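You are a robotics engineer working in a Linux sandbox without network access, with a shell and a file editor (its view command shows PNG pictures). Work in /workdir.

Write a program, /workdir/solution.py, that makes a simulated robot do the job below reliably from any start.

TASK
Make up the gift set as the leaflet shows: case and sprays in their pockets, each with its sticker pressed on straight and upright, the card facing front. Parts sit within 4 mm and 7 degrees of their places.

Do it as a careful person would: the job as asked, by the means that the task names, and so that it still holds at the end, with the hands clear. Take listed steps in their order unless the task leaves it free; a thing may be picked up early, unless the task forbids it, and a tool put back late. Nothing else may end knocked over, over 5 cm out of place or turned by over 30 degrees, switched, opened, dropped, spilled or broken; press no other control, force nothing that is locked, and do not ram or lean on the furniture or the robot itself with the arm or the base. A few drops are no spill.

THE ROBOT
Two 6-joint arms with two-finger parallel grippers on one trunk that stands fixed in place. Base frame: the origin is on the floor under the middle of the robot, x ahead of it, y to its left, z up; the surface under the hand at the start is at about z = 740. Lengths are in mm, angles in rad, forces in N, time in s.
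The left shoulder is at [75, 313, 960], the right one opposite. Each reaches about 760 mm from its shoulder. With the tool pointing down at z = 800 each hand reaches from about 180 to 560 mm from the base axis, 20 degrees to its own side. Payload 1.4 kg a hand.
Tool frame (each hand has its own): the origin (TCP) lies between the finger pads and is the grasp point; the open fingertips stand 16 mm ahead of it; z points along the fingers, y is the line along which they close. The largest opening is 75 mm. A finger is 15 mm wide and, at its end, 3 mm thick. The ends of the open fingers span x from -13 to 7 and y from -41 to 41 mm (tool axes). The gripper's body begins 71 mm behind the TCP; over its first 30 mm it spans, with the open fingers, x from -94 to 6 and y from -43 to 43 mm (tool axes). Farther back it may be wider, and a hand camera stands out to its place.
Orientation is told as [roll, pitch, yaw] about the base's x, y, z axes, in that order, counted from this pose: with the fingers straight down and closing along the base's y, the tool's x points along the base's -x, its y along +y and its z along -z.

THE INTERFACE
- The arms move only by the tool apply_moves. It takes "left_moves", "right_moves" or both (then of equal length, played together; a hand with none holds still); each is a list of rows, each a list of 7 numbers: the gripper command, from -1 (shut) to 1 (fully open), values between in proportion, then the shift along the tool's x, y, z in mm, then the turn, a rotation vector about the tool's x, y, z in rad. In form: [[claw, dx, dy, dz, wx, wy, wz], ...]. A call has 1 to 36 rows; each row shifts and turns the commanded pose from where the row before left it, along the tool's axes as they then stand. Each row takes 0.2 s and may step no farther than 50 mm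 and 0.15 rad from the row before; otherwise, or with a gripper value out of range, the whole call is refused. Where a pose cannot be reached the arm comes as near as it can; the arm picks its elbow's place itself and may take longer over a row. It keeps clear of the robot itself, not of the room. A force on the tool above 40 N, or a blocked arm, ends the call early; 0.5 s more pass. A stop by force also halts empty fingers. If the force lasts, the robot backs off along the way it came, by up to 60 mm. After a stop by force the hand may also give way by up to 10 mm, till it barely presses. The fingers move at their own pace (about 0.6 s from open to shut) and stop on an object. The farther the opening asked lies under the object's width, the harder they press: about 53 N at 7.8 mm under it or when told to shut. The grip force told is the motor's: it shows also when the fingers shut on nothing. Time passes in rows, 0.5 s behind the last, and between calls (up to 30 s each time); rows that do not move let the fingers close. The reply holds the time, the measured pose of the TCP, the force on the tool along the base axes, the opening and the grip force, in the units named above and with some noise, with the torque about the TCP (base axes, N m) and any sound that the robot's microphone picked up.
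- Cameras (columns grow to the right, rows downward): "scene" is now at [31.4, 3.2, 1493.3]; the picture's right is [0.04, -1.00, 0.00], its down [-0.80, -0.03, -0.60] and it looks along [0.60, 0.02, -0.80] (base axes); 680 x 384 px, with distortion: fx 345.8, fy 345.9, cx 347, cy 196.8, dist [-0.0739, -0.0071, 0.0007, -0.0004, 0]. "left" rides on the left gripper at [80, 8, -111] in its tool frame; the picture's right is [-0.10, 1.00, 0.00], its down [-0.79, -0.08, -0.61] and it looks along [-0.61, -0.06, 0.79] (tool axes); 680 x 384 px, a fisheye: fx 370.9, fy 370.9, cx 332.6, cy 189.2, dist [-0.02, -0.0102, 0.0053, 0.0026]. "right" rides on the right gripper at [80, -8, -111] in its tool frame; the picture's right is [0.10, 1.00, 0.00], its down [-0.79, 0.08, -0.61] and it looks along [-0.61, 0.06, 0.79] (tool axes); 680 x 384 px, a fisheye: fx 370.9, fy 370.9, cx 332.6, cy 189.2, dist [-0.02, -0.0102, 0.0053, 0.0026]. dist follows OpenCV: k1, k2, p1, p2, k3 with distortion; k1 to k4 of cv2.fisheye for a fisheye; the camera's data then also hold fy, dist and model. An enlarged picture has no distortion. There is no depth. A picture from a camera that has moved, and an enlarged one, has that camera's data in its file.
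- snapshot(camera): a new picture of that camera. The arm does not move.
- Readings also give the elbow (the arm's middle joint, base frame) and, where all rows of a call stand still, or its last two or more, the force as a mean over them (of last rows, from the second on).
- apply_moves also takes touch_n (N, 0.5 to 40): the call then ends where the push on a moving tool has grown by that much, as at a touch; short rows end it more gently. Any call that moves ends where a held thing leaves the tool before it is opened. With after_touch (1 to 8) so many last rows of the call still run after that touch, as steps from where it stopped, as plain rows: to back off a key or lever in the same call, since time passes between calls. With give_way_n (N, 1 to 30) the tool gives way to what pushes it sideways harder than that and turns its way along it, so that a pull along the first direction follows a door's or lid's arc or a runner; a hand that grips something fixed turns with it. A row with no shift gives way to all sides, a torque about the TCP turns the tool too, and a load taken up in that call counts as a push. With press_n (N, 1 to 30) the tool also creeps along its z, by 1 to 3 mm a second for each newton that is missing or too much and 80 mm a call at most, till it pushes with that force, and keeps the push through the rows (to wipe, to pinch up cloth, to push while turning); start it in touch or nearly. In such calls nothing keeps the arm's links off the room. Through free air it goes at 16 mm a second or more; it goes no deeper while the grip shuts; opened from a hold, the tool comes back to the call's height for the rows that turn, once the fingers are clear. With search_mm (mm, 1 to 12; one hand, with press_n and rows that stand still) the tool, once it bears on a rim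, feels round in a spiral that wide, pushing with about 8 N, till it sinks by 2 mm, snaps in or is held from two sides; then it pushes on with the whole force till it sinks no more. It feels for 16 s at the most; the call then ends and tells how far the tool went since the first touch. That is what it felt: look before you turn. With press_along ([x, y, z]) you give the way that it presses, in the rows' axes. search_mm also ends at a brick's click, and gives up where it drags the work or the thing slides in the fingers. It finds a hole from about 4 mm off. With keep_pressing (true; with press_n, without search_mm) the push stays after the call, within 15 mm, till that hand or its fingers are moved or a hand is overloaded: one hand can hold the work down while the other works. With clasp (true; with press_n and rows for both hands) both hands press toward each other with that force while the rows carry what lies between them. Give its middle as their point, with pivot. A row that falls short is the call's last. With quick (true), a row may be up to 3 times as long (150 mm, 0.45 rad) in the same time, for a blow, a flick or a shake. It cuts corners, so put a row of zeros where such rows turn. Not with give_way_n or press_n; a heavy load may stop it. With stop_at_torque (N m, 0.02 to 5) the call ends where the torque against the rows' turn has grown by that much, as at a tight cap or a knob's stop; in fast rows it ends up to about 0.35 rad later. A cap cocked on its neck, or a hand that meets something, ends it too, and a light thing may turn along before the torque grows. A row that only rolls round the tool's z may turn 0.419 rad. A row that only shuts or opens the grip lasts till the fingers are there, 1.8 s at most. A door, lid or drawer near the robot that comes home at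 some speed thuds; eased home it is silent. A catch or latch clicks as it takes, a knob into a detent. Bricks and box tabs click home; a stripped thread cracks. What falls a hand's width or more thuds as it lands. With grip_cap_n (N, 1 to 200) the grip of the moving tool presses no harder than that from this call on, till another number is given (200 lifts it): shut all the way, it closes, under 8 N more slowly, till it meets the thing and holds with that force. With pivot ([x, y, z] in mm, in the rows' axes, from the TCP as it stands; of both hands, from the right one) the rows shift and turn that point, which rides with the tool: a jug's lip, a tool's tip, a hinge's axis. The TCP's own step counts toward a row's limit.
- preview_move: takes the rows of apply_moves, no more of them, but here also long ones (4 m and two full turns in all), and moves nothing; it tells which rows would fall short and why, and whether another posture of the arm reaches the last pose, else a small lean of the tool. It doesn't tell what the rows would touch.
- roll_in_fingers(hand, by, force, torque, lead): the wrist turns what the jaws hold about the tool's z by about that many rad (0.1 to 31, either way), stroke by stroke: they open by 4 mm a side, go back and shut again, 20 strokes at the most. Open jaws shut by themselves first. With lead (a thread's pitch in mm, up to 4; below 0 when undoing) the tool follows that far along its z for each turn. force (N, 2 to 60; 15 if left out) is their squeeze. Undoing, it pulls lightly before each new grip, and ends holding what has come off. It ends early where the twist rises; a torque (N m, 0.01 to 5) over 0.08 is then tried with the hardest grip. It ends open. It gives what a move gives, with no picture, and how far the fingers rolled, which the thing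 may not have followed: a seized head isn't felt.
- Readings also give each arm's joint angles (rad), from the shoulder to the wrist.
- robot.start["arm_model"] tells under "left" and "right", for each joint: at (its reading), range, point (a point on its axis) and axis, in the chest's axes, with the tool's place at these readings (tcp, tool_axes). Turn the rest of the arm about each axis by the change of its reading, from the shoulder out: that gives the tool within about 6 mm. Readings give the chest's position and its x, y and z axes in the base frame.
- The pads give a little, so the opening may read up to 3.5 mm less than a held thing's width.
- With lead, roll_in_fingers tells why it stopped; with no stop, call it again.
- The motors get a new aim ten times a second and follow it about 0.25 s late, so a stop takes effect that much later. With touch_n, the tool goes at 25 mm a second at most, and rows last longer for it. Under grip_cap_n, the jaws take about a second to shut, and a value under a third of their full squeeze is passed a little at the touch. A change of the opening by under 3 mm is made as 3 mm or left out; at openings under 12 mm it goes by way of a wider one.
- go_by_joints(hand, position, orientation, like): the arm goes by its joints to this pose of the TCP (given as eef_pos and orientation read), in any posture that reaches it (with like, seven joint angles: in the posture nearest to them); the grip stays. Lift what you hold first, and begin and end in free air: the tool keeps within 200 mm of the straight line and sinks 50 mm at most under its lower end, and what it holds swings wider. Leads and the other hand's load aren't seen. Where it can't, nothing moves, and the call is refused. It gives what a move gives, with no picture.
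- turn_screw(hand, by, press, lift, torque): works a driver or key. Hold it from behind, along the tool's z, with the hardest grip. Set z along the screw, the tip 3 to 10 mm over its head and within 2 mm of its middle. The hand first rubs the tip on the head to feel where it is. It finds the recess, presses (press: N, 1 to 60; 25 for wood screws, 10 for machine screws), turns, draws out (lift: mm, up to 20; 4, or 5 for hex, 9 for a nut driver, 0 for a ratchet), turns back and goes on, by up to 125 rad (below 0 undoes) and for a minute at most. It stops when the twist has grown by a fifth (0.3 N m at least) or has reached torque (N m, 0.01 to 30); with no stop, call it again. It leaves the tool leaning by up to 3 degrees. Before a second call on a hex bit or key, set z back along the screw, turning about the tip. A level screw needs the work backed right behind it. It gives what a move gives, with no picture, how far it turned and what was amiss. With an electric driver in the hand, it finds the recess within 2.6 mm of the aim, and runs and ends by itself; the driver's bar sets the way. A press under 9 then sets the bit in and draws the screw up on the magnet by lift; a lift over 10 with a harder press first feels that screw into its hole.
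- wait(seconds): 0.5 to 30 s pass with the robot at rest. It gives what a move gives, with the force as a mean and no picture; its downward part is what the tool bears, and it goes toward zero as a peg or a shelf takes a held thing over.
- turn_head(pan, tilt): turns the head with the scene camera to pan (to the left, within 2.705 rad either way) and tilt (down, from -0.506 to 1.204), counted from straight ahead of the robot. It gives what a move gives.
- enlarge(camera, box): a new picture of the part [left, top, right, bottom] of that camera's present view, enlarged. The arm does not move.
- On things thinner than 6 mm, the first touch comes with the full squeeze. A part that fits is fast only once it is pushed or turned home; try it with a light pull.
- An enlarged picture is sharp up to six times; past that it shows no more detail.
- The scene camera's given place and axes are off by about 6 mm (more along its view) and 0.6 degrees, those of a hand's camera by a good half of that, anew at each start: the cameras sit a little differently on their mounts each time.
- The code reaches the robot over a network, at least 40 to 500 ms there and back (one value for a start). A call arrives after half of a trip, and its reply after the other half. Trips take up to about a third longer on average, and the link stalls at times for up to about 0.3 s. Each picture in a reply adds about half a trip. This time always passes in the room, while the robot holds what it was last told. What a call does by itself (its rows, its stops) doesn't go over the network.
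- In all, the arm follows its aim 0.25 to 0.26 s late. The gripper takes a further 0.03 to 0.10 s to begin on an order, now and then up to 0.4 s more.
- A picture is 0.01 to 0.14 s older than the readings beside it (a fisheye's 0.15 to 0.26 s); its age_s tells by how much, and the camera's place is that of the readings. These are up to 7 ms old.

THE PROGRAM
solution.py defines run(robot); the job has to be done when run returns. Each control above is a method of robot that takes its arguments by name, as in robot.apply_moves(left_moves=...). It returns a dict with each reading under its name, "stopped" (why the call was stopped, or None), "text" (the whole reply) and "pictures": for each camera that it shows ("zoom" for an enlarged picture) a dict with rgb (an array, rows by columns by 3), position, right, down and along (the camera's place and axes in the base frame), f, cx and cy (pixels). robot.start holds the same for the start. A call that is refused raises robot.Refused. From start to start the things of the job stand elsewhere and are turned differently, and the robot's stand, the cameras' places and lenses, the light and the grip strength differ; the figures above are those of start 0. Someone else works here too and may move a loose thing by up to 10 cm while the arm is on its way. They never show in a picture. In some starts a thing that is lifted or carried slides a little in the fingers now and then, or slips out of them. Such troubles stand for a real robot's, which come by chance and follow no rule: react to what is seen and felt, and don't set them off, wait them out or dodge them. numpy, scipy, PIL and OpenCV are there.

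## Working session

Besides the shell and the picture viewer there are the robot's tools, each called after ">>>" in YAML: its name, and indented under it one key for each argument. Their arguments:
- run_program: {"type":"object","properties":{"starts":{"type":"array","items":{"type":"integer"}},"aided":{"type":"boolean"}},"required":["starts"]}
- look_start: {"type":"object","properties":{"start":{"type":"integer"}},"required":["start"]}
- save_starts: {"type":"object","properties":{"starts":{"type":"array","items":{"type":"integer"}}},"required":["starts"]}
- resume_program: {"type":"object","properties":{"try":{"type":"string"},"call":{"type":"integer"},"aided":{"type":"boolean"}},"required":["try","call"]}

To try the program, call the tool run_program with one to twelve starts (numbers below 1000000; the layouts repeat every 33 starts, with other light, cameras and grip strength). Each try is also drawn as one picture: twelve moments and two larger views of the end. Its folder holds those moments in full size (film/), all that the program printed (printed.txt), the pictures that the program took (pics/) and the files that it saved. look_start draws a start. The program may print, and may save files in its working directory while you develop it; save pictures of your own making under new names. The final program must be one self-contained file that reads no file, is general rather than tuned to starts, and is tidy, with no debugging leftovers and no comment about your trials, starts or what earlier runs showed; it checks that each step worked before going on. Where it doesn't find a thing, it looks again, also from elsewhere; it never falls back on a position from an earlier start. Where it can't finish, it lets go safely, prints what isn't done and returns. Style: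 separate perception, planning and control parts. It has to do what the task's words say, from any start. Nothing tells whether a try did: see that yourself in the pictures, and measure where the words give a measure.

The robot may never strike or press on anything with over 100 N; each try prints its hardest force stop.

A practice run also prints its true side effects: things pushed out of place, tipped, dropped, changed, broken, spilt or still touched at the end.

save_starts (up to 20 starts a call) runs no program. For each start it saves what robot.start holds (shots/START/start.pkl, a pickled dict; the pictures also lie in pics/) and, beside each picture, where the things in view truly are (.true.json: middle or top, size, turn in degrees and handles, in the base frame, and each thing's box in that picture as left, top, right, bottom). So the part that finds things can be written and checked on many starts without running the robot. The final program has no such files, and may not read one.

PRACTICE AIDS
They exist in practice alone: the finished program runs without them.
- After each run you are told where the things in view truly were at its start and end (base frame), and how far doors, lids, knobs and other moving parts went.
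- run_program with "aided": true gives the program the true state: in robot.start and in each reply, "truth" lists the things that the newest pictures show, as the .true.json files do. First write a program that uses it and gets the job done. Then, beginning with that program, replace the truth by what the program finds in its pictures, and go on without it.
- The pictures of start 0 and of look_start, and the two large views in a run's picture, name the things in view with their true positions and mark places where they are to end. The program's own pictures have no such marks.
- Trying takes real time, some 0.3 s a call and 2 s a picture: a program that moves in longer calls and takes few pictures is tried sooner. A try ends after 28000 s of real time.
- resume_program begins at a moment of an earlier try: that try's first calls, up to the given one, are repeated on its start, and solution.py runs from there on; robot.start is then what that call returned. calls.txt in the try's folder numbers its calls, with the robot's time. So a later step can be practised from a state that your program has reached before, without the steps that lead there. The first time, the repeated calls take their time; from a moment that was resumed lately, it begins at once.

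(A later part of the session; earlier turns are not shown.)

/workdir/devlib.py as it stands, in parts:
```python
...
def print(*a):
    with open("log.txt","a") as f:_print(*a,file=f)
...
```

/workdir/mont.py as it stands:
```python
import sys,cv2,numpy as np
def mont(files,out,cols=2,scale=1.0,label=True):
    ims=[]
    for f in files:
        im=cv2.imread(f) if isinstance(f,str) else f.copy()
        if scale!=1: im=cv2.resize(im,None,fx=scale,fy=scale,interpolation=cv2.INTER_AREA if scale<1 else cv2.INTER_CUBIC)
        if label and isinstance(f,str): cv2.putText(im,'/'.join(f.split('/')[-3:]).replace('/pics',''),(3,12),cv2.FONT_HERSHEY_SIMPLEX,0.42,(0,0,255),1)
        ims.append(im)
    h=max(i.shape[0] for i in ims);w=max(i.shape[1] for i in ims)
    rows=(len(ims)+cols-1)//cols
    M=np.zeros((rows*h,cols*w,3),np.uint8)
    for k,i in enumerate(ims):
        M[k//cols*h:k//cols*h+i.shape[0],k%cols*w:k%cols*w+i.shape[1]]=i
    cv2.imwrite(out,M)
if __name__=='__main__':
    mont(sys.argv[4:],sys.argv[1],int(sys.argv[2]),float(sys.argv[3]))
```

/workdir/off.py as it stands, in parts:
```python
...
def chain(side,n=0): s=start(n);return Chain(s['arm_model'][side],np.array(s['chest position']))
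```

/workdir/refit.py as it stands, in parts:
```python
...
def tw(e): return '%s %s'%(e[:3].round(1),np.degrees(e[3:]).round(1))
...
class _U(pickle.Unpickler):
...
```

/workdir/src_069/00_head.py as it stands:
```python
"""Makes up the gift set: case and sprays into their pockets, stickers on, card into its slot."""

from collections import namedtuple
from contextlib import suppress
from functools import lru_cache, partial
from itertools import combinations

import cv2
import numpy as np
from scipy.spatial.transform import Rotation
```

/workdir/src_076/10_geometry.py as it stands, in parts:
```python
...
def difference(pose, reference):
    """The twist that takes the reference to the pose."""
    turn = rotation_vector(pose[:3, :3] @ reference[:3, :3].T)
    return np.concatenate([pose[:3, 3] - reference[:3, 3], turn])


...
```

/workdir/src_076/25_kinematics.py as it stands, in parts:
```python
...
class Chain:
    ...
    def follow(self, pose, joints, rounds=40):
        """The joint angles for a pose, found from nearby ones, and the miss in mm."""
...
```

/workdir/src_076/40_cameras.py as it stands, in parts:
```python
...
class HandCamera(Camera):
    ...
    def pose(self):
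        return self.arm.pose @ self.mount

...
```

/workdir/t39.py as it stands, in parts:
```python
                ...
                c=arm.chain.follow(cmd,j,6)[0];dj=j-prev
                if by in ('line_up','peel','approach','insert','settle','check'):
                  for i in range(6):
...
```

```bash
cd /workdir; sed -i "s/if by in ('line_up','peel','approach','insert','settle','check'):/if by=='move':/" t39.py; python3 t39.py 2>/dev/null | sed 's/-9223372036854775808/ n/g;s/   */ /g'; echo model F 6 15.5 10 9 9 8 D 0 -1.5 -1.5 0 0 0
```

```text
start6634 r F[ 5 14 7 7 7 9] D[ 1 0 -5 2 2 2] l F[ 5 18 7 4 8 7] D[ 0 -4 -3 -4 1 0]
start6669 r F[ 6 15 9 7 6 4] D[-1 -3 -2 2 1 2] l F[ 4 20 9 7 7 5] D[-1 -1 -3 0 -1 0]
start6705 r F[ 4 15 7 5 6 8] D[-1 -5 -4 5 -1 1] l F[ 5 16 7 7 8 6] D[ 0 -3 0 -5 2 -1]
start6740 r F[ 4 15 8 8 4 4] D[ 0 -3 -2 1 0 0] l F[ 5 17 9 5 6 6] D[ 0 -4 -1 -4 0 -1]
start6776 r F[ 5 15 7 5 8 7] D[ 0 -2 -2 3 2 2] l F[ 4 16 6 5 7 7] D[ 0 -2 -4 0 0 0]
start6810 r F[ 4 16 8 7 9 6] D[ 0 -4 -1 -1 -1 0] l F[ 4 18 8 8 7 6] D[ 2 -4 0 -3 1 1]
start6846 r F[ 5 16 8 8 7 9] D[ 1 -5 -1 -1 2 4] l F[ 5 18 10 6 6 6] D[ 0 -2 0 -3 1 -1]
start6880 r F[ 4 15 8 12 7 5] D[ 8 -16 -7 5 5 3] l F[ 4 17 7 6 8 5] D[ 0 -2 -3 -2 -1 -1]
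start6916 r F[ 4 17 9 7 8 4] D[-1 -6 0 -1 -1 1] l F[ 5 17 7 6 6 7] D[ 0 -4 0 -3 0 -1]
start6930 r F[ 3 14 8 9 6 5] D[ 2 -8 -9 -2 1 -2] sd[2. 4. 8. 9. 5. 6.][4. 2. 6. 6. 7. 4.] l F[ 5 17 9 8 7 5] D[-1 -2 -3 0 0 0] sd[2. 6. 8. 6. 2. 2.][ 2. 12. 9. 8. 3. 3.]
start6968 r F[ 6 17 7 9 16 6] D[ -3 -4 -3 -12 -10 -4] l F[ 5 17 6 7 7 6] D[ 0 -4 1 -4 0 -2]
start7009 r F[ 5 15 8 6 6 5] D[-1 3 1 1 -1 2] l F[ 5 16 7 7 8 7] D[ 0 -1 -3 -2 0 1]
model F 6 15.5 10 9 9 8 D 0 -1.5 -1.5 0 0 0
```

```bash
cd /workdir; grep -E "STOPPED|TEXT|SHORT" runs/079_start{6968,6930,6880}/log.txt | cut -c1-330 | head -20; head -8 runs/079_start6968/calls.txt | cut -c1-250; cat > t40.py <<'E'
from refit import *
from refit import _U
def load(d):
    out=[];f=open(d+'/stiff.pkl','rb')
    while 1:
        try: out.append(pickle.load(f))
        except EOFError: return out
d='runs/'+sys.argv[1];W=_U(open(d+'/cp_card.pkl','rb')).load()[1];arm=W.right;k=0
for side,cmd,j,F,T,by in load(d):
    if side=='right':
        k+=1
        if k<14 or k%14==0: print(k,by,((arm.chain.follow(cmd,j,6)[0]-j)*1e3).round(0),tw(difference(cmd,arm.chain.pose(j))))
E
python3 t40.py 079_start6968
```

```text
runs/079_start6930/log.txt:[201 338s] STOPPED apply_moves stopped in row 6 (left hand): the held thing left the tool; the commanded pose is now the measured one
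runs/079_start6930/log.txt:[201 338s] TEXT ['stopped in row 6 (left hand): the held thing left the tool; the commanded pose is now the measured one']
runs/079_start6880/log.txt:[123 220s] STOPPED apply_moves stopped in row 7 (left hand): the held thing left the tool; the commanded pose is now the measured one
runs/079_start6880/log.txt:[123 220s] TEXT ['stopped in row 7 (left hand): the held thing left the tool; the commanded pose is now the measured one']
1 1.2 s go_by_joints
2 2.4 s apply_moves
3 2.5 s enlarge
4 3.9 s go_by_joints
5 5.1 s apply_moves
6 5.2 s enlarge
7 6.5 s turn_head
8 7.6 s wait
1 run [ 2. -7.  8. -7. -9.  5.] [ 0.5  2.2 -0.7] [ 0.3 -0.5 -0.2]
2 swing [  6.  16. -20.  14.   5.   7.] [ 0.2  2.4 -1.1] [-0.5  0.3 -0.1]
3 swing [  3. -17.   2.  -5.  10.  10.] [1.6 1.  7.1] [ 0.5 -1.2 -0.6]
4 swing [  3.  15. -17.  14.   7.   6.] [ 0.4  0.7 -1.8] [-0.6  0.2 -0.2]
5 swing [ -7.  -8.  11. -13.  -8.  -7.] [-0.1 -0.4 -1.1] [ 0.1 -0.7  0. ]
6 swing [  4.  10.  -9.   4. -10.  -6.] [ 1.4  3.  -0.8] [ 0.6 -0.   0.5]
7 do [  4.  10.  -5.   2. -10.  -7.] [ 0.8  3.1 -1.6] [0.6 0.1 0.6]
8 swing [ -2.  15. -15.   6.   9.  -0.] [ 1.3 -2.6 -2.7] [-0.4  0.5 -0. ]
9 do [ -2.  15. -15.   7.   7.  -1.] [ 1.2 -2.5 -2.8] [-0.3  0.5 -0. ]
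10 swing [  2. -20.  16.  -9. -15.  -1.] [-1.4  3.2  4.7] [ 0.7 -0.9  0.2]
11 do [  2. -16.  10.  -7. -15.  -1.] [-0.4  3.   4.8] [ 0.7 -0.9  0.2]
12 swing [-7. -7. 10. -9.  6.  5.] [-2.1 -1.5 -0.9] [-0.4 -0.1 -0.7]
13 swing [ 6.  3.  8. -1. -4. -8.] [-2.1  3.1 -2.6] [-0.3  0.5  0.7]
14 g [ 4.  2.  6.  1. -3. -5.] [-1.9  2.1 -2.6] [-0.1  0.5  0.4]
28 g [ -1. -20.   1.  -4.  -7.   3.] [1.5 3.  8.3] [ 1.4 -0.4  0.2]
42 move [ -7.  12. -11.  -9.  -2.  10.] [ 3.2 -0.5 -2.1] [ 0.9 -0.2 -0.5]
56 push [  1.  68.  18.  18. -32.   8.] [-20.   -8.3 -40.2] [-2.2  5.8 -0.3]
70 push [ -4.  58.  38.  10. -30.  -1.] [-21.3 -11.5 -38.1] [-2.1  5.9 -0.1]
84 push [ -1.  57.  39.   7. -45.  -0.] [-22.8  -9.3 -38. ] [-1.7  6.2  0.1]
98 push [  0.  58.  38.   4. -40.  -0.] [-21.9 -10.4 -37.4] [-2.1  5.8  0.1]
112 push [  2.  52.  43.  22. -43.  -1.] [-24.9  -8.5 -39.5] [-2.1  6.8  0.3]
126 push [  2.  44.  58.  -4. -40. -10.] [-23.5  -7.9 -37.2] [-1.5  5.9  0.8]
140 push [ -6.  58.  36.   5. -33.  -9.] [-19.  -11.8 -37.4] [-2.   5.6  0.3]
154 push [  1.  58.  35.   4. -38.  -2.] [-20.9  -9.1 -36.7] [-2.   5.6  0.3]
168 move [  4. -31.  10.  -8.  -1.  -6.] [ 0.7  3.2 12.2] [ 1.2 -1.2  0.5]
182 move [-11.  11.  14. -27. -26. -15.] [ 0.3 -2.8 -3.4] [-0.3  0.4  1. ]
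196 move [  9.  17. -10. -18. -22. -12.] [ 0.7  8.5 -2.4] [ 0.2 -0.1  1.8]
210 move [-17.  -3.  -8.  -9. -28. -16.] [5.2 0.1 4.3] [ 0.7 -0.7  0.8]
224 push [  0.  51.  45. -20. -37. -17.] [-18.8  -4.5 -31.6] [-0.5  4.7  1.1]
```

```bash
cd /workdir; for s in 6968 6880 6634; do echo $s $(grep -c False runs/079_start$s/dabs.txt); grep navy runs/079_start$s/dabs.txt | sed 's/  */ /g' | awk 'NR%4==1' | head -10 | cut -c1-150; done; for d in runs/069_* runs/070_* runs/076_* runs/079_*; do echo -n "$(grep navy $d/dabs.txt | tail -1 | cut -d' ' -f3)$(grep -c False $d/dabs.txt) "; done
```

```text
6968 95
234 navy l True [-0.7 0.6 -0.3] [ 0.4 -0.1 0.3]deg F [ 2.5 -1.7 11.1] j [ 0.6 1.15 0.78 0.82 1.25 -0.67]
249 navy r False [-5.7 1.5 -8.5] [0. 0.7 0. ]deg F [-0.6 -1.3 9.9] j [ 0.64 1.15 0.74 1.13 1.58 -1.37]
253 navy r False [-0.6 -0.6 -6.6] [-0.1 0.3 0.2]deg F [ 4.9 4.8 10.6] j [ 0.6 1.09 0.87 1.07 1.59 -1.4 ]
257 navy r False [-1.5 2.4 -6. ] [-0.2 0.2 0.4]deg F [ 4.2 2.3 10.6] j [ 0.66 1.18 0.68 1.17 1.59 -1.34]
261 navy r False [-2.4 0.9 -5.8] [-0.3 0.3 -0.1]deg F [ 4.8 3.4 10.8] j [ 0.65 1.09 0.87 1.08 1.59 -1.35]
265 navy r False [-0.3 -0.7 -5.5] [-0.1 0.4 0.1]deg F [ 1.5 3.7 12.4] j [ 0.62 1.02 1. 1.02 1.59 -1.38]
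269 navy r False [-3.2 1.8 -5.6] [-0.1 0.5 0.1]deg F [ 1.9 1.2 11. ] j [ 0.68 1.1 0.86 1.09 1.58 -1.32]
273 navy r True [-1.2 0.3 -4.9] [-0.3 0.2 -0.3]deg F [ 4.9 3. 11.3] j [ 0.66 1.03 0.98 1.03 1.59 -1.33]
277 navy r True [-0.7 0.5 -4.9] [ 0. -0. 0.1]deg F [ 3.5 4.4 13.2] j [ 0.64 0.96 1.12 0.96 1.59 -1.36]
281 navy r False [-3.7 2.5 -5.2] [ 0.3 0.5 -0.2]deg F [-3. -2.8 8.5] j [ 0.7 1.03 0.98 1.03 1.58 -1.3 ]
6880 67
303 navy l True [-0.1 -0.1 -0.7] [0.1 0.1 0.1]deg F [-2.7 1.9 10.9] j [ 0.62 1.09 0.9 0.76 1.26 -0.94]
316 navy r False [-2.9 -8.2 -1.7] [-2.2 0.1 -0.7]deg F [-5.4 -3.9 14.7] j [ 0.59 1.15 0.75 1.17 1.48 -1.42]
320 navy r True [-3.8 -3.5 -1.8] [-0.8 0.4 -0.4]deg F [ 0.5 2.7 15.3] j [ 0.57 1.07 0.9 1.08 1.46 -1.44]
324 navy r False [-0.4 -7.7 -1.7] [-0.5 0.4 -0.3]deg F [-3.2 0.7 17.1] j [ 0.57 1.04 0.97 1.05 1.46 -1.45]
328 navy r True [-1.3 6.5 -1.4] [ 0.7 -0.4 0.9]deg F [ 2.8 2.9 13.9] j [ 0.56 0.98 1.07 0.98 1.44 -1.47]
332 navy r False [-0.2 -7.7 -1.4] [-1.7 -0.6 -0.7]deg F [ 3.3 1. 13.3] j [ 0.61 1.03 0.98 1.04 1.48 -1.4 ]
336 navy r False [-2.6 -8.5 -1.6] [-2. -0.3 -0.6]deg F [-1. -0.4 14.3] j [ 0.62 1. 1.04 1.01 1.49 -1.39]
340 navy r False [ 0.8 -9.5 -1.2] [-0.8 0.3 -1.2]deg F [-5.4 -1.2 12. ] j [ 0.59 0.95 1.13 0.97 1.47 -1.41]
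344 navy r True [-0.2 0.4 -1.5] [0.4 0. 0.3]deg F [-1.2 1.2 16.8] j [ 0.57 0.9 1.22 0.92 1.44 -1.45]
348 navy r True [-1.9 4.6 -1.5] [ 0.4 -0.1 0.9]deg F [-2.7 -1.4 12.7] j [ 0.59 0.88 1.27 0.89 1.45 -1.44]
6634 1
265 navy l True [-2.3 0.1 0.6] [0.4 0.2 0.1]deg F [-4.6 2.6 11.3] j [ 0.64 1.12 0.84 0.81 1.3 -0.99]
278 navy r True [-4.6 4. -1.5] [-0.5 0.1 0.1]deg F [ 4.7 2.7 12.7] j [ 0.56 1.02 0.99 0.95 1.48 -1.11]
282 navy r True [ 0.2 -5.2 -0.9] [-0.5 0.3 -0. ]deg F [ 1.2 1.8 15.1] j [ 0.58 1.02 0.99 0.95 1.48 -1.09]
286 navy r True [-1.5 1.7 -0.6] [0.2 0. 0.2]deg F [ 4.2 2.2 11.8] j [ 0.63 1.02 0.99 0.94 1.48 -1.05]
290 navy r True [-0.3 1.9 -0.7] [ 0. -0.4 0. ]deg F [1.2 0.2 9.1] j [ 0.64 0.99 1.05 0.9 1.49 -1.04]
294 navy r True [-3.4 4.5 -1.7] [-0.1 -0.2 0.1]deg F [-6.9 -3.5 11.4] j [ 0.6 0.88 1.25 0.81 1.49 -1.07]
298 navy r True [-1. -5.2 -1.3] [-0.3 0.2 0. ]deg F [-5.5 -1.8 10.5] j [ 0.62 0.88 1.26 0.82 1.48 -1.05]
302 navy r True [-0.3 2.5 -0.6] [-0.1 -0.7 0.2]deg F [ 0.8 0.4 10.5] j [ 0.67 0.89 1.24 0.8 1.5 -1. ]
r0 l0 l0 l0 r4 l0 l0 l1 l0 l0 l0 l1 r0 r0 l2 l0 l0 r0 r0 l0 l0 r0 l1 l0 r1 l0 l0 l1 r3 l1 l0 l0 l0 l0 l0 l0 r1 l2 r0 l0 r0 r0 r0 r67 l0 r5 r95 l0 
```

```bash
cd /workdir; grep -n -B12 -A12 "88 136s. TROUBLE" runs/079_start7009/log.txt | sed 's/  */ /g' | cut -c1-170; awk '$1>=80 && $1<=92' runs/079_start7009/moves.txt | sed 's/  */ /g' | cut -c1-130;  grep -n -B14 -A6 "not seen in the fingers" runs/079_start6846/log.txt | sed 's/  */ /g' | cut -c1-170; awk '$1>=350 && $1<=364' runs/079_start6846/moves.txt | sed 's/  */ /g' | cut -c1-130
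```

```text
50-[78 120s] fit 30 fit_part v [40] sup 0.98 seen 1.00 d [ 2.6 2.5 -1.6] [-0.2 -0.4 -0.1]deg -> [493.6 279.6 764.6] rpy[ 0. -0.1 4.2]
51-[78 120s] refit TRUE [ -3.5 271.5 -7. ] yaw 4 tilt 0 | believed [ -3.1 274.2 -7.4] rpy[ 0. -0.1 4.1]
52-[79 122s] > PartStep refit
53-[80 122s] fit 31 fit_part v [41] sup 0.92 seen 1.00 d [-0.3 0. -1. ] [0.4 0.1 0.3]deg -> [493.3 279.6 763.6] rpy[0.4 0. 4.5]
54-[80 122s] refit TRUE [ -3.5 271.5 -7. ] yaw 4 tilt 0 | believed [ -3.5 274.2 -8.4] rpy[0.4 0. 4.4]
55-[82 126s] approach [-20. 0. 14.9] rpy[180. 30. 180.] goal [485.7 -76.6 777. ] rpy[0. 0. 0.2]
56-[84 129s] > PartStep look_at_load
57-[85 129s] fit 32 look_at_load v [42] sup 0.89 seen 0.71 d [ 0.8 -0.1 1.4] [ 0.5 -0.1 0.1]deg -> [491.5 278.6 802.6] rpy[1.1 0.7 4.4]
58-[85 129s] look_at_load TRUE [ -6.5 271.5 31. ] yaw 4 tilt 1 | believed [ -5.2 273.2 30.6] rpy[1.1 0.7 4.3] held [-11.8 -0.2 23. ] rpy[-179.4 -29.9 179.9]
59-[85 129s] > PartStep put
60-[87 135s] STOPPED apply_moves stopped in row 13 (left hand): the held thing left the tool; the commanded pose is now the measured one
61-[87 135s] TEXT ['stopped in row 13 (left hand): the held thing left the tool; the commanded pose is now the measured one']
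62:[88 136s] TROUBLE the left arm was stopped: stopped in row 13 (left hand): the held thing left the tool; the commanded pose is now the measured one
63-[88 136s] > PartStep recover
64-[89 138s] > PartStep let_go
65-[94 151s] fit 33 align_head v [43] sup 0.99 seen 1.00 d [-0.7 -0.3 0. ] [ 0. -0. -0.1]deg -> [496.8 5.1 772. ] rpy[ 0. -0. 0.1]
66-[96 151s] fit 34 fit_part v [45] sup 0.99 seen 1.00 d [-0.2 -0.1 1.7] [-0.2 0.1 0. ]deg -> [521. 174.8 766.7] rpy[-0.2 0.1 -0.6]
67-[99 160s] fit 35 fit_landmark v [46] sup 0.68 seen 0.91 d [-1.1 -1.9 -3.2] [-0.4 0.2 -0.1]deg -> [496.5 3.5 768.8] rpy[-0.4 0.2 0.1]
68-[100 160s] fit 36 fit_landmark v [47] sup 0.70 seen 0.91 d [-0.2 -0. 0. ] [-0. -0. -0.]deg -> [497.3 5.4 772. ] rpy[-0. -0. 0.1]
69-[100 160s] > PartStep approach
70-[102 174s] > PartStep refit
71-[103 174s] fit 37 fit_part v [48] sup 0.95 seen 1.00 d [ 1.8 1. -2.2] [ 0.1 -0.1 -0. ]deg -> [522.8 175.8 764.5] rpy[-0. -0. -0.6]
72-[103 174s] refit TRUE [ 19. 171.7 1. ] yaw 69 tilt 90 | believed [ 25.8 170.3 -7.5] rpy[-0. -0. -0.8]
73-[104 176s] > PartStep refit
74-[105 176s] fit 38 fit_part v [49] sup 0.96 seen 1.00 d [ 0. -0.4 -0.2] [ 0.3 -0.1 0.1]deg -> [522.8 175.4 764.3] rpy[ 0.2 -0.1 -0.5]
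81 l approach to [473.4 277.9 778.5] len 45.8 err [ 2.1 2.1 -0.3] [ 0.3 -0.3 0.1]deg F [-3.8 -1.2 1.5] gap 56.0
82 l settle to [473.4 277.9 778.5] len 3.0 err [-1. 0.4 -0.5] [ 0.1 0. -0.1]deg F [ 7. 0.4 -4.2] gap 56.0
84 l pick to [472.4 276.8 819. ] len 40.0 err [-2.3 0.2 -1.9] [ 0.1 0.8 -0. ]deg F [ 0.2 0.3 -3.1] gap 33.2
89 r back_off to [ 452.6 -328.7 936.6] len 50.0 err [ 0.2 -0.6 1.1] [ 0.3 -0.5 -0.1]deg F [-5.3 3.1 -1.5] gap 75.0
91 l back_off to [498.2 98.3 866.6] len 30.0 err [ 0.2 -0.3 0.5] [-0.2 -0. 0.1]deg F [ 5.5 -2.1 -0.6] gap 46.4
210-[343 762s] fit 104 fit_landmark v [129] sup 0.83 seen 0.81 d [ 0.1 -0. -0. ] [-0. -0. -0.]deg -> [498.8 0.5 772. ] rpy[-0. -0. 0.1]
211-[343 762s] > CardStep approach
212-[343 762s] PLAN tilt 27
213-[346 772s] fit 105 fit_standing_card v [130] sup 0.90 seen 0.50 d [ 1.4 7.7 -3.4] [ 0.6 -0.2 0.3]deg -> [627.6 293.6 746.3] rpy[ 0.4 -3.8 0.1]
214-[346 772s] PLAN tilt 27
215-[350 776s] fit 106 fit_standing_card v [131] sup 0.73 seen 0.46 d [ 0.5 -1. 0.1] [-0.1 -0.1 0. ]deg -> [628.1 292.6 746.4] rpy[ 0.3 -3.9 0.1]
216-[350 776s] > CardStep draw_out
217-[356 789s] RAISED 7.0 CARD true [640.0, 292.0, 827.0] yaw 5.0 tilt 4
218-[356 789s] > CardStep take_up
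219-[358 794s] RAISED 10.0 CARD true [641.0, 283.0, 791.0] yaw 3.0 tilt 46
220-[358 794s] fit 107 fit_standing_card v [133] sup 0.00 seen 0.16 d [0. 0. 0.] [0. 0. 0.]deg -> [626.2 286. 749.8] rpy[-0.2 -3.6 -0.2]
221-[361 802s] > CardStep look_at_load
222-[362 802s] fit 108 look_at_load v [134] sup 0.83 seen 0.51 d [ 1.9 -22.5 -14.1] [-3.6 4.4 -3.4]deg -> [602.1 270.7 789. ] rpy[ -4.1 -20.5 -1.6]
223-[362 802s] fit 109 look_at_load v [134] sup 0.57 seen 0.55 d [ 11.6 -1.8 -25.9] [-20.7 -0.9 -17.3]deg -> [611.8 291.4 777.2] rpy[-23. -27. -7.1]
224:[362 802s] TROUBLE the card is not seen in the fingers
225-[366 815s] fit 110 align_head v [135] sup 0.99 seen 1.00 d [0. 0. 0.] [-0. 0. 0.]deg -> [498.8 0.5 772. ] rpy[-0. 0. 0.1]
226-[368 815s] fit 111 fit_standing_card v [137] sup 0.25 seen 0.60 d [-17.1 0.8 -0.1] [-0.4 7.3 0.8]deg -> [690.9 -51.2 749.9] rpy[-0.3 7.3 0.8]
227-[372 825s] TROUBLE the card was not found
228-[375 832s] fit 112 align_head v [140] sup 0.99 seen 1.00 d [-0. -0. 0.] [-0. 0. -0.]deg -> [498.7 0.5 772. ] rpy[-0. 0. 0.1]
229-[377 832s] fit 113 fit_standing_card v [142] sup 0.20 seen 0.76 d [-15.8 0.8 -0.1] [-0.3 6.6 0.9]deg -> [692.2 -51.2 749.9] rpy[-0.2 6.6 0.9]
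230-[381 842s] TROUBLE the card was not found
352 l draw_out to [632.6 292.6 833.7] len 46.7 err [-0. -0. 1.6] [-0.1 -0.3 0.3]deg F [-0.6 0. 1.7] gap 50.8
354 l draw_out to [632.6 292.6 833.7] len 5.2 err [ 0.3 -1.8 -1.9] [-0.1 -0.1 -0.2]deg F [-1.6 -1.2 0. ] gap 27.3
355 l draw_out to [632.6 292.6 857.7] len 26.0 err [6.5 2.3 2.3] [ 0.3 -1.4 0.2]deg F [ 2.9 -1.2 -1.9] gap 27.6
357 l take_up to [602.7 292.5 838.8] len 42.2 err [-1.9 1.1 3.5] [-0. 0. 0.2]deg F [7.2 0.1 1. ] gap 27.6
361 l take_up to [557.7 292.5 873.8] len 54.6 err [7.6 0.7 4.6] [-0.1 -1.9 0.1]deg F [ 3.8 -0.4 -1.3] gap 0.3
```

```bash
cd /workdir; ls; wc -l src/*.py
```

```text
__pycache__
build.sh
cal.pkl
calposes.py
cardsum.sh
clog.sh
data.py
dev.py
devlib.py
ed.py
exp.py
exp_card.py
exp_full.py
exp_tour.py
explib.py
fit0.py
fr.py
gen_cal.py
home0.py
kin.py
leans.sh
lg.sh
lint.py
lu.py
mk.py
mont.py
off.py
oldA_64.py
oldA_78.py
old_64_plan_card.py
old_78_card.py
pics
plot.py
refit.py
runs
sends.py
shots
showf.py
showz.py
slog.sh
solution.py
src
src_069
src_076
start0
t1.py
t10.py
t11.py
t12.py
t13.py
t14.py
t15.py
t16.py
t17.py
t2.py
t20.py
t21.py
t22.py
t23.py
t24.py
t25.py
t26.py
t27.py
t28.py
t29.py
t3.py
t30.py
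t31.py
t32.py
t33.py
t34.py
t35.py
t36.py
t37.py
t38.py
t39.py
t4.py
t40.py
t5.py
t6.py
t7.py
t8.py
t9.py
tidy1.py
viz.py
    19 src/00_head.py
   104 src/10_geometry.py
    51 src/20_models.py
   149 src/25_kinematics.py
   194 src/30_fit.py
   131 src/35_things.py
   126 src/40_cameras.py
   271 src/45_scene.py
   192 src/60_plan.py
    66 src/62_plan_sticker.py
    92 src/64_plan_card.py
   141 src/68_arm.py
   292 src/70_job.py
   180 src/75_sticker.py
   218 src/78_card.py
    32 src/90_run.py
  2258 total
```

```bash
cd /workdir; cat src/00_head.py src/68_arm.py
```

```text
"""Makes up the gift set: case and sprays into their pockets, stickers on, card into its slot.

Things are found by fitting their known outlines to enlarged pictures. The gift box serves as
the landmark by which the cameras and the arms' readings are set right. The file has three main
parts: perception (where things are), planning (how to take them) and control (doing it).
"""

from collections import namedtuple
from contextlib import suppress
from functools import lru_cache, partial
from itertools import combinations, product

import cv2
import numpy as np
from scipy.spatial.transform import Rotation


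class Trouble(Exception):
    """A step did not work."""
# ---------------------------------------------------------------------------
# Control: moving an arm
# ---------------------------------------------------------------------------

class Arm:
    """Moves one arm to true poses, allowing for the friction in its joints."""

    # For each joint: how far its aim has to lead it (rad), how far it hangs off its aim (rad), and N m per rad.
    FRICTION = np.array([6.0, 15.5, 10.0, 9.0, 9.0, 8.0]) * 1e-3
    DROOP = np.array([0.0, -1.5, -1.5, 0.0, 0.0, 0.0]) * 1e-3
    STIFFNESS = np.array([85.0, 85.0, 85.0, 10.0, 10.0, 10.0])

    def __init__(self, robot, side):
        self.robot, self.side = robot, side
        self.sign = 1 if side == "left" else -1
        self.chain = Chain(robot.start["arm_model"][side], np.array(robot.start["chest position"]))
        self.calibration = Calibration(self.chain)
        self.read_pose = self.joints = self.gap = None
        self.note(robot.start)
        self.command, self.claw = self.read_pose, 1.0

    @property
    def pose(self):
        return self.calibration.pose(self.joints)

    def note(self, reply):
        """Takes the readings out of a reply."""
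        axes = Rotation.from_euler("xyz", reply[self.side + "_orientation"]).as_matrix() @ TOOL_DOWN
        angles = np.array(reply[self.side + "_joint angles"])[Chain.USED]
        self.note_pose(make_pose(reply[self.side + "_eef_pos"], axes), angles)
        self.gap = reply[self.side + "_finger_gap"]

    def note_pose(self, pose, near=None):
        """Takes in a reading of the tool's pose, which is finer than those of the joints."""
        joints = self.chain.follow(pose, self.joints if near is None else near, 4)[0]
        if self.joints is not None:
            self.calibration.moved(joints - self.joints)
        self.read_pose, self.joints = pose, joints

    def go_by_joints(self, joints):
        """Goes to these joint angles by the robot's own means, after which its command is known exactly."""
        pose = self.chain.pose(joints)
        position = pose[:3, 3].round(1)
        angles = Rotation.from_matrix(pose[:3, :3] @ TOOL_DOWN).as_euler("xyz").round(3)
        try:
            self.note(self.robot.go_by_joints(hand=self.side, position=position.tolist(), orientation=angles.tolist(),
                                              like=np.insert(joints, 2, 0).round(3).tolist()))
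        except self.robot.Refused:
            return
        self.command = make_pose(position, Rotation.from_euler("xyz", angles).as_matrix() @ TOOL_DOWN)

    def rows_to(self, pose):
        """Rows that take the command to a pose, rounded as the robot rounds them."""
        begin, rows = self.command, []
        twist = difference(pose, begin)
        count = 1 + int(max(norm(twist[:3]) / 45, norm(twist[3:]) / 0.14))
        for done in range(1, count + 1):
            step = inverse(self.command) @ displaced(begin, twist * done / count)
            shift, turn = step[:3, 3].round(1), rotation_vector(step[:3, :3]).round(3)
            rows.append([self.claw, *shift.tolist(), *turn.tolist()])
            self.command = self.command @ make_pose(shift, rotation(turn))
        return rows

    def send(self, commands, **options):
        """Plays commanded poses, one a row. After a stop the command is set anew, to where the arm is."""
        rows = [row for pose in commands for row in self.rows_to(pose)]
        for first in range(0, len(rows), 36):
            reply = self.robot.apply_moves(**{self.side + "_moves": rows[first:first + 36]}, **options)
            self.note(reply)
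            if reply["stopped"] or "out of reach" in reply["text"]:
                self.command = self.read_pose
                self.go_by_joints(self.joints)
                raise Trouble(f"the {self.side} arm was stopped: {reply['stopped'] or 'it cannot go there'}")

    def play(self, path, extra=0.0):
        """Follows joint angles, each joint's aim leading it by what its friction takes."""
        way, commands = np.zeros(6), []
        for before, joints, more in zip([self.joints, *path], path, np.broadcast_to(extra, np.shape(path))):
            way = np.clip(way + (joints - before) / 0.002, -1, 1)
            aim = joints + way * self.FRICTION + self.DROOP + more
            commands.append(self.chain.pose(np.clip(aim, self.chain.low, self.chain.high)))
        self.send(commands)

    def paces(self, start, goal, speed):
        """The shares of the way to a goal, row by row, with a gentle start and end; speed in mm a row."""
        twist = difference(self.chain.pose(goal), self.chain.pose(start))
        length = max(norm(twist[:3]), 120 * norm(twist[3:]), 100 * np.abs(goal - start).max())
        count = 1 + int(1.2 * length / speed)
        shares = np.arange(1, count + 1) / count
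        return 0.5 * shares + 0.25 * (1 - np.cos(np.pi * shares))

    def swing(self, pose, speed=25.0):
        """Goes to a pose by the joints, through free air."""
        goal = self.calibration.joints_for(pose, self.joints)
        self.play([self.joints + (goal - self.joints) * share for share in self.paces(self.joints, goal, speed)])

    def straight_path(self, stops, speed):
        """Joint angles, row by row, along straight lines through some poses."""
        path = [self.joints]
        for stop in stops:
            start, begin = path[-1], self.chain.pose(path[-1])
            goal = self.calibration.joints_for(stop, start)
            twist = difference(self.chain.pose(goal), begin)
            path += [self.chain.follow(displaced(begin, twist * share), start + (goal - start) * share, 6)[0]
                     for share in self.paces(start, goal, speed)]
        return path[1:]

    def move(self, pose, speed=12.0, extra=0.0, by_way_of=()):
        """Goes to a pose in straight lines. Returns by how much each joint fell short."""
        path = self.straight_path([*by_way_of, pose], speed)
        self.play(path, extra)
        return path[-1] - self.joints

    def lead_for(self, force, joints, point):
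        """How far the aim of each joint has to lead it for the hand to exert a force at a point."""
        return self.chain.jacobian(joints, point)[:3].T @ force / 1000 / self.STIFFNESS

    def push(self, pose, force, by_way_of=()):
        """Goes to a pose at which the fingertips touch something, and exerts a force (N) on it."""
        path = self.straight_path([*by_way_of, pose], 6.0)
        lead = self.lead_for(force, path[-1], transform(self.chain.pose(path[-1]), Z * TIP))
        shares = [0.0] * len(path) + [0.1, 0.25, 0.5, 0.75, 1.0, 1.0]
        self.play(path + path[-1:] * 6, np.outer(shares, lead))

    def miss(self, pose, tolerance, degrees=1.0):
        """The distance from a pose as a share of the tolerance (mm along x, y, z, and an angle)."""
        twist = difference(pose, self.pose)
        return max(norm(twist[:3] / tolerance), norm(twist[3:]) / rad(degrees), abs(twist[5]) / rad(0.6 * degrees))

    def settle(self, pose, tolerance, tries=8):
        """Corrects the pose till it is within the tolerance, or the tries are used up."""
        extra = np.zeros(6)
        for _ in range(tries):
            if self.miss(pose, tolerance) <= 1:
                break
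            extra = np.clip(extra + 0.3 * self.move(pose, 5.0, extra), -0.015, 0.015)

    def grip(self, opening, force=200.0):
        """Sets the fingers' opening in mm, and the most they may press."""
        self.claw = float(np.clip(2 * opening / FULL_OPENING - 1, -1, 1))
        self.send([self.command] * 3, grip_cap_n=force)
```

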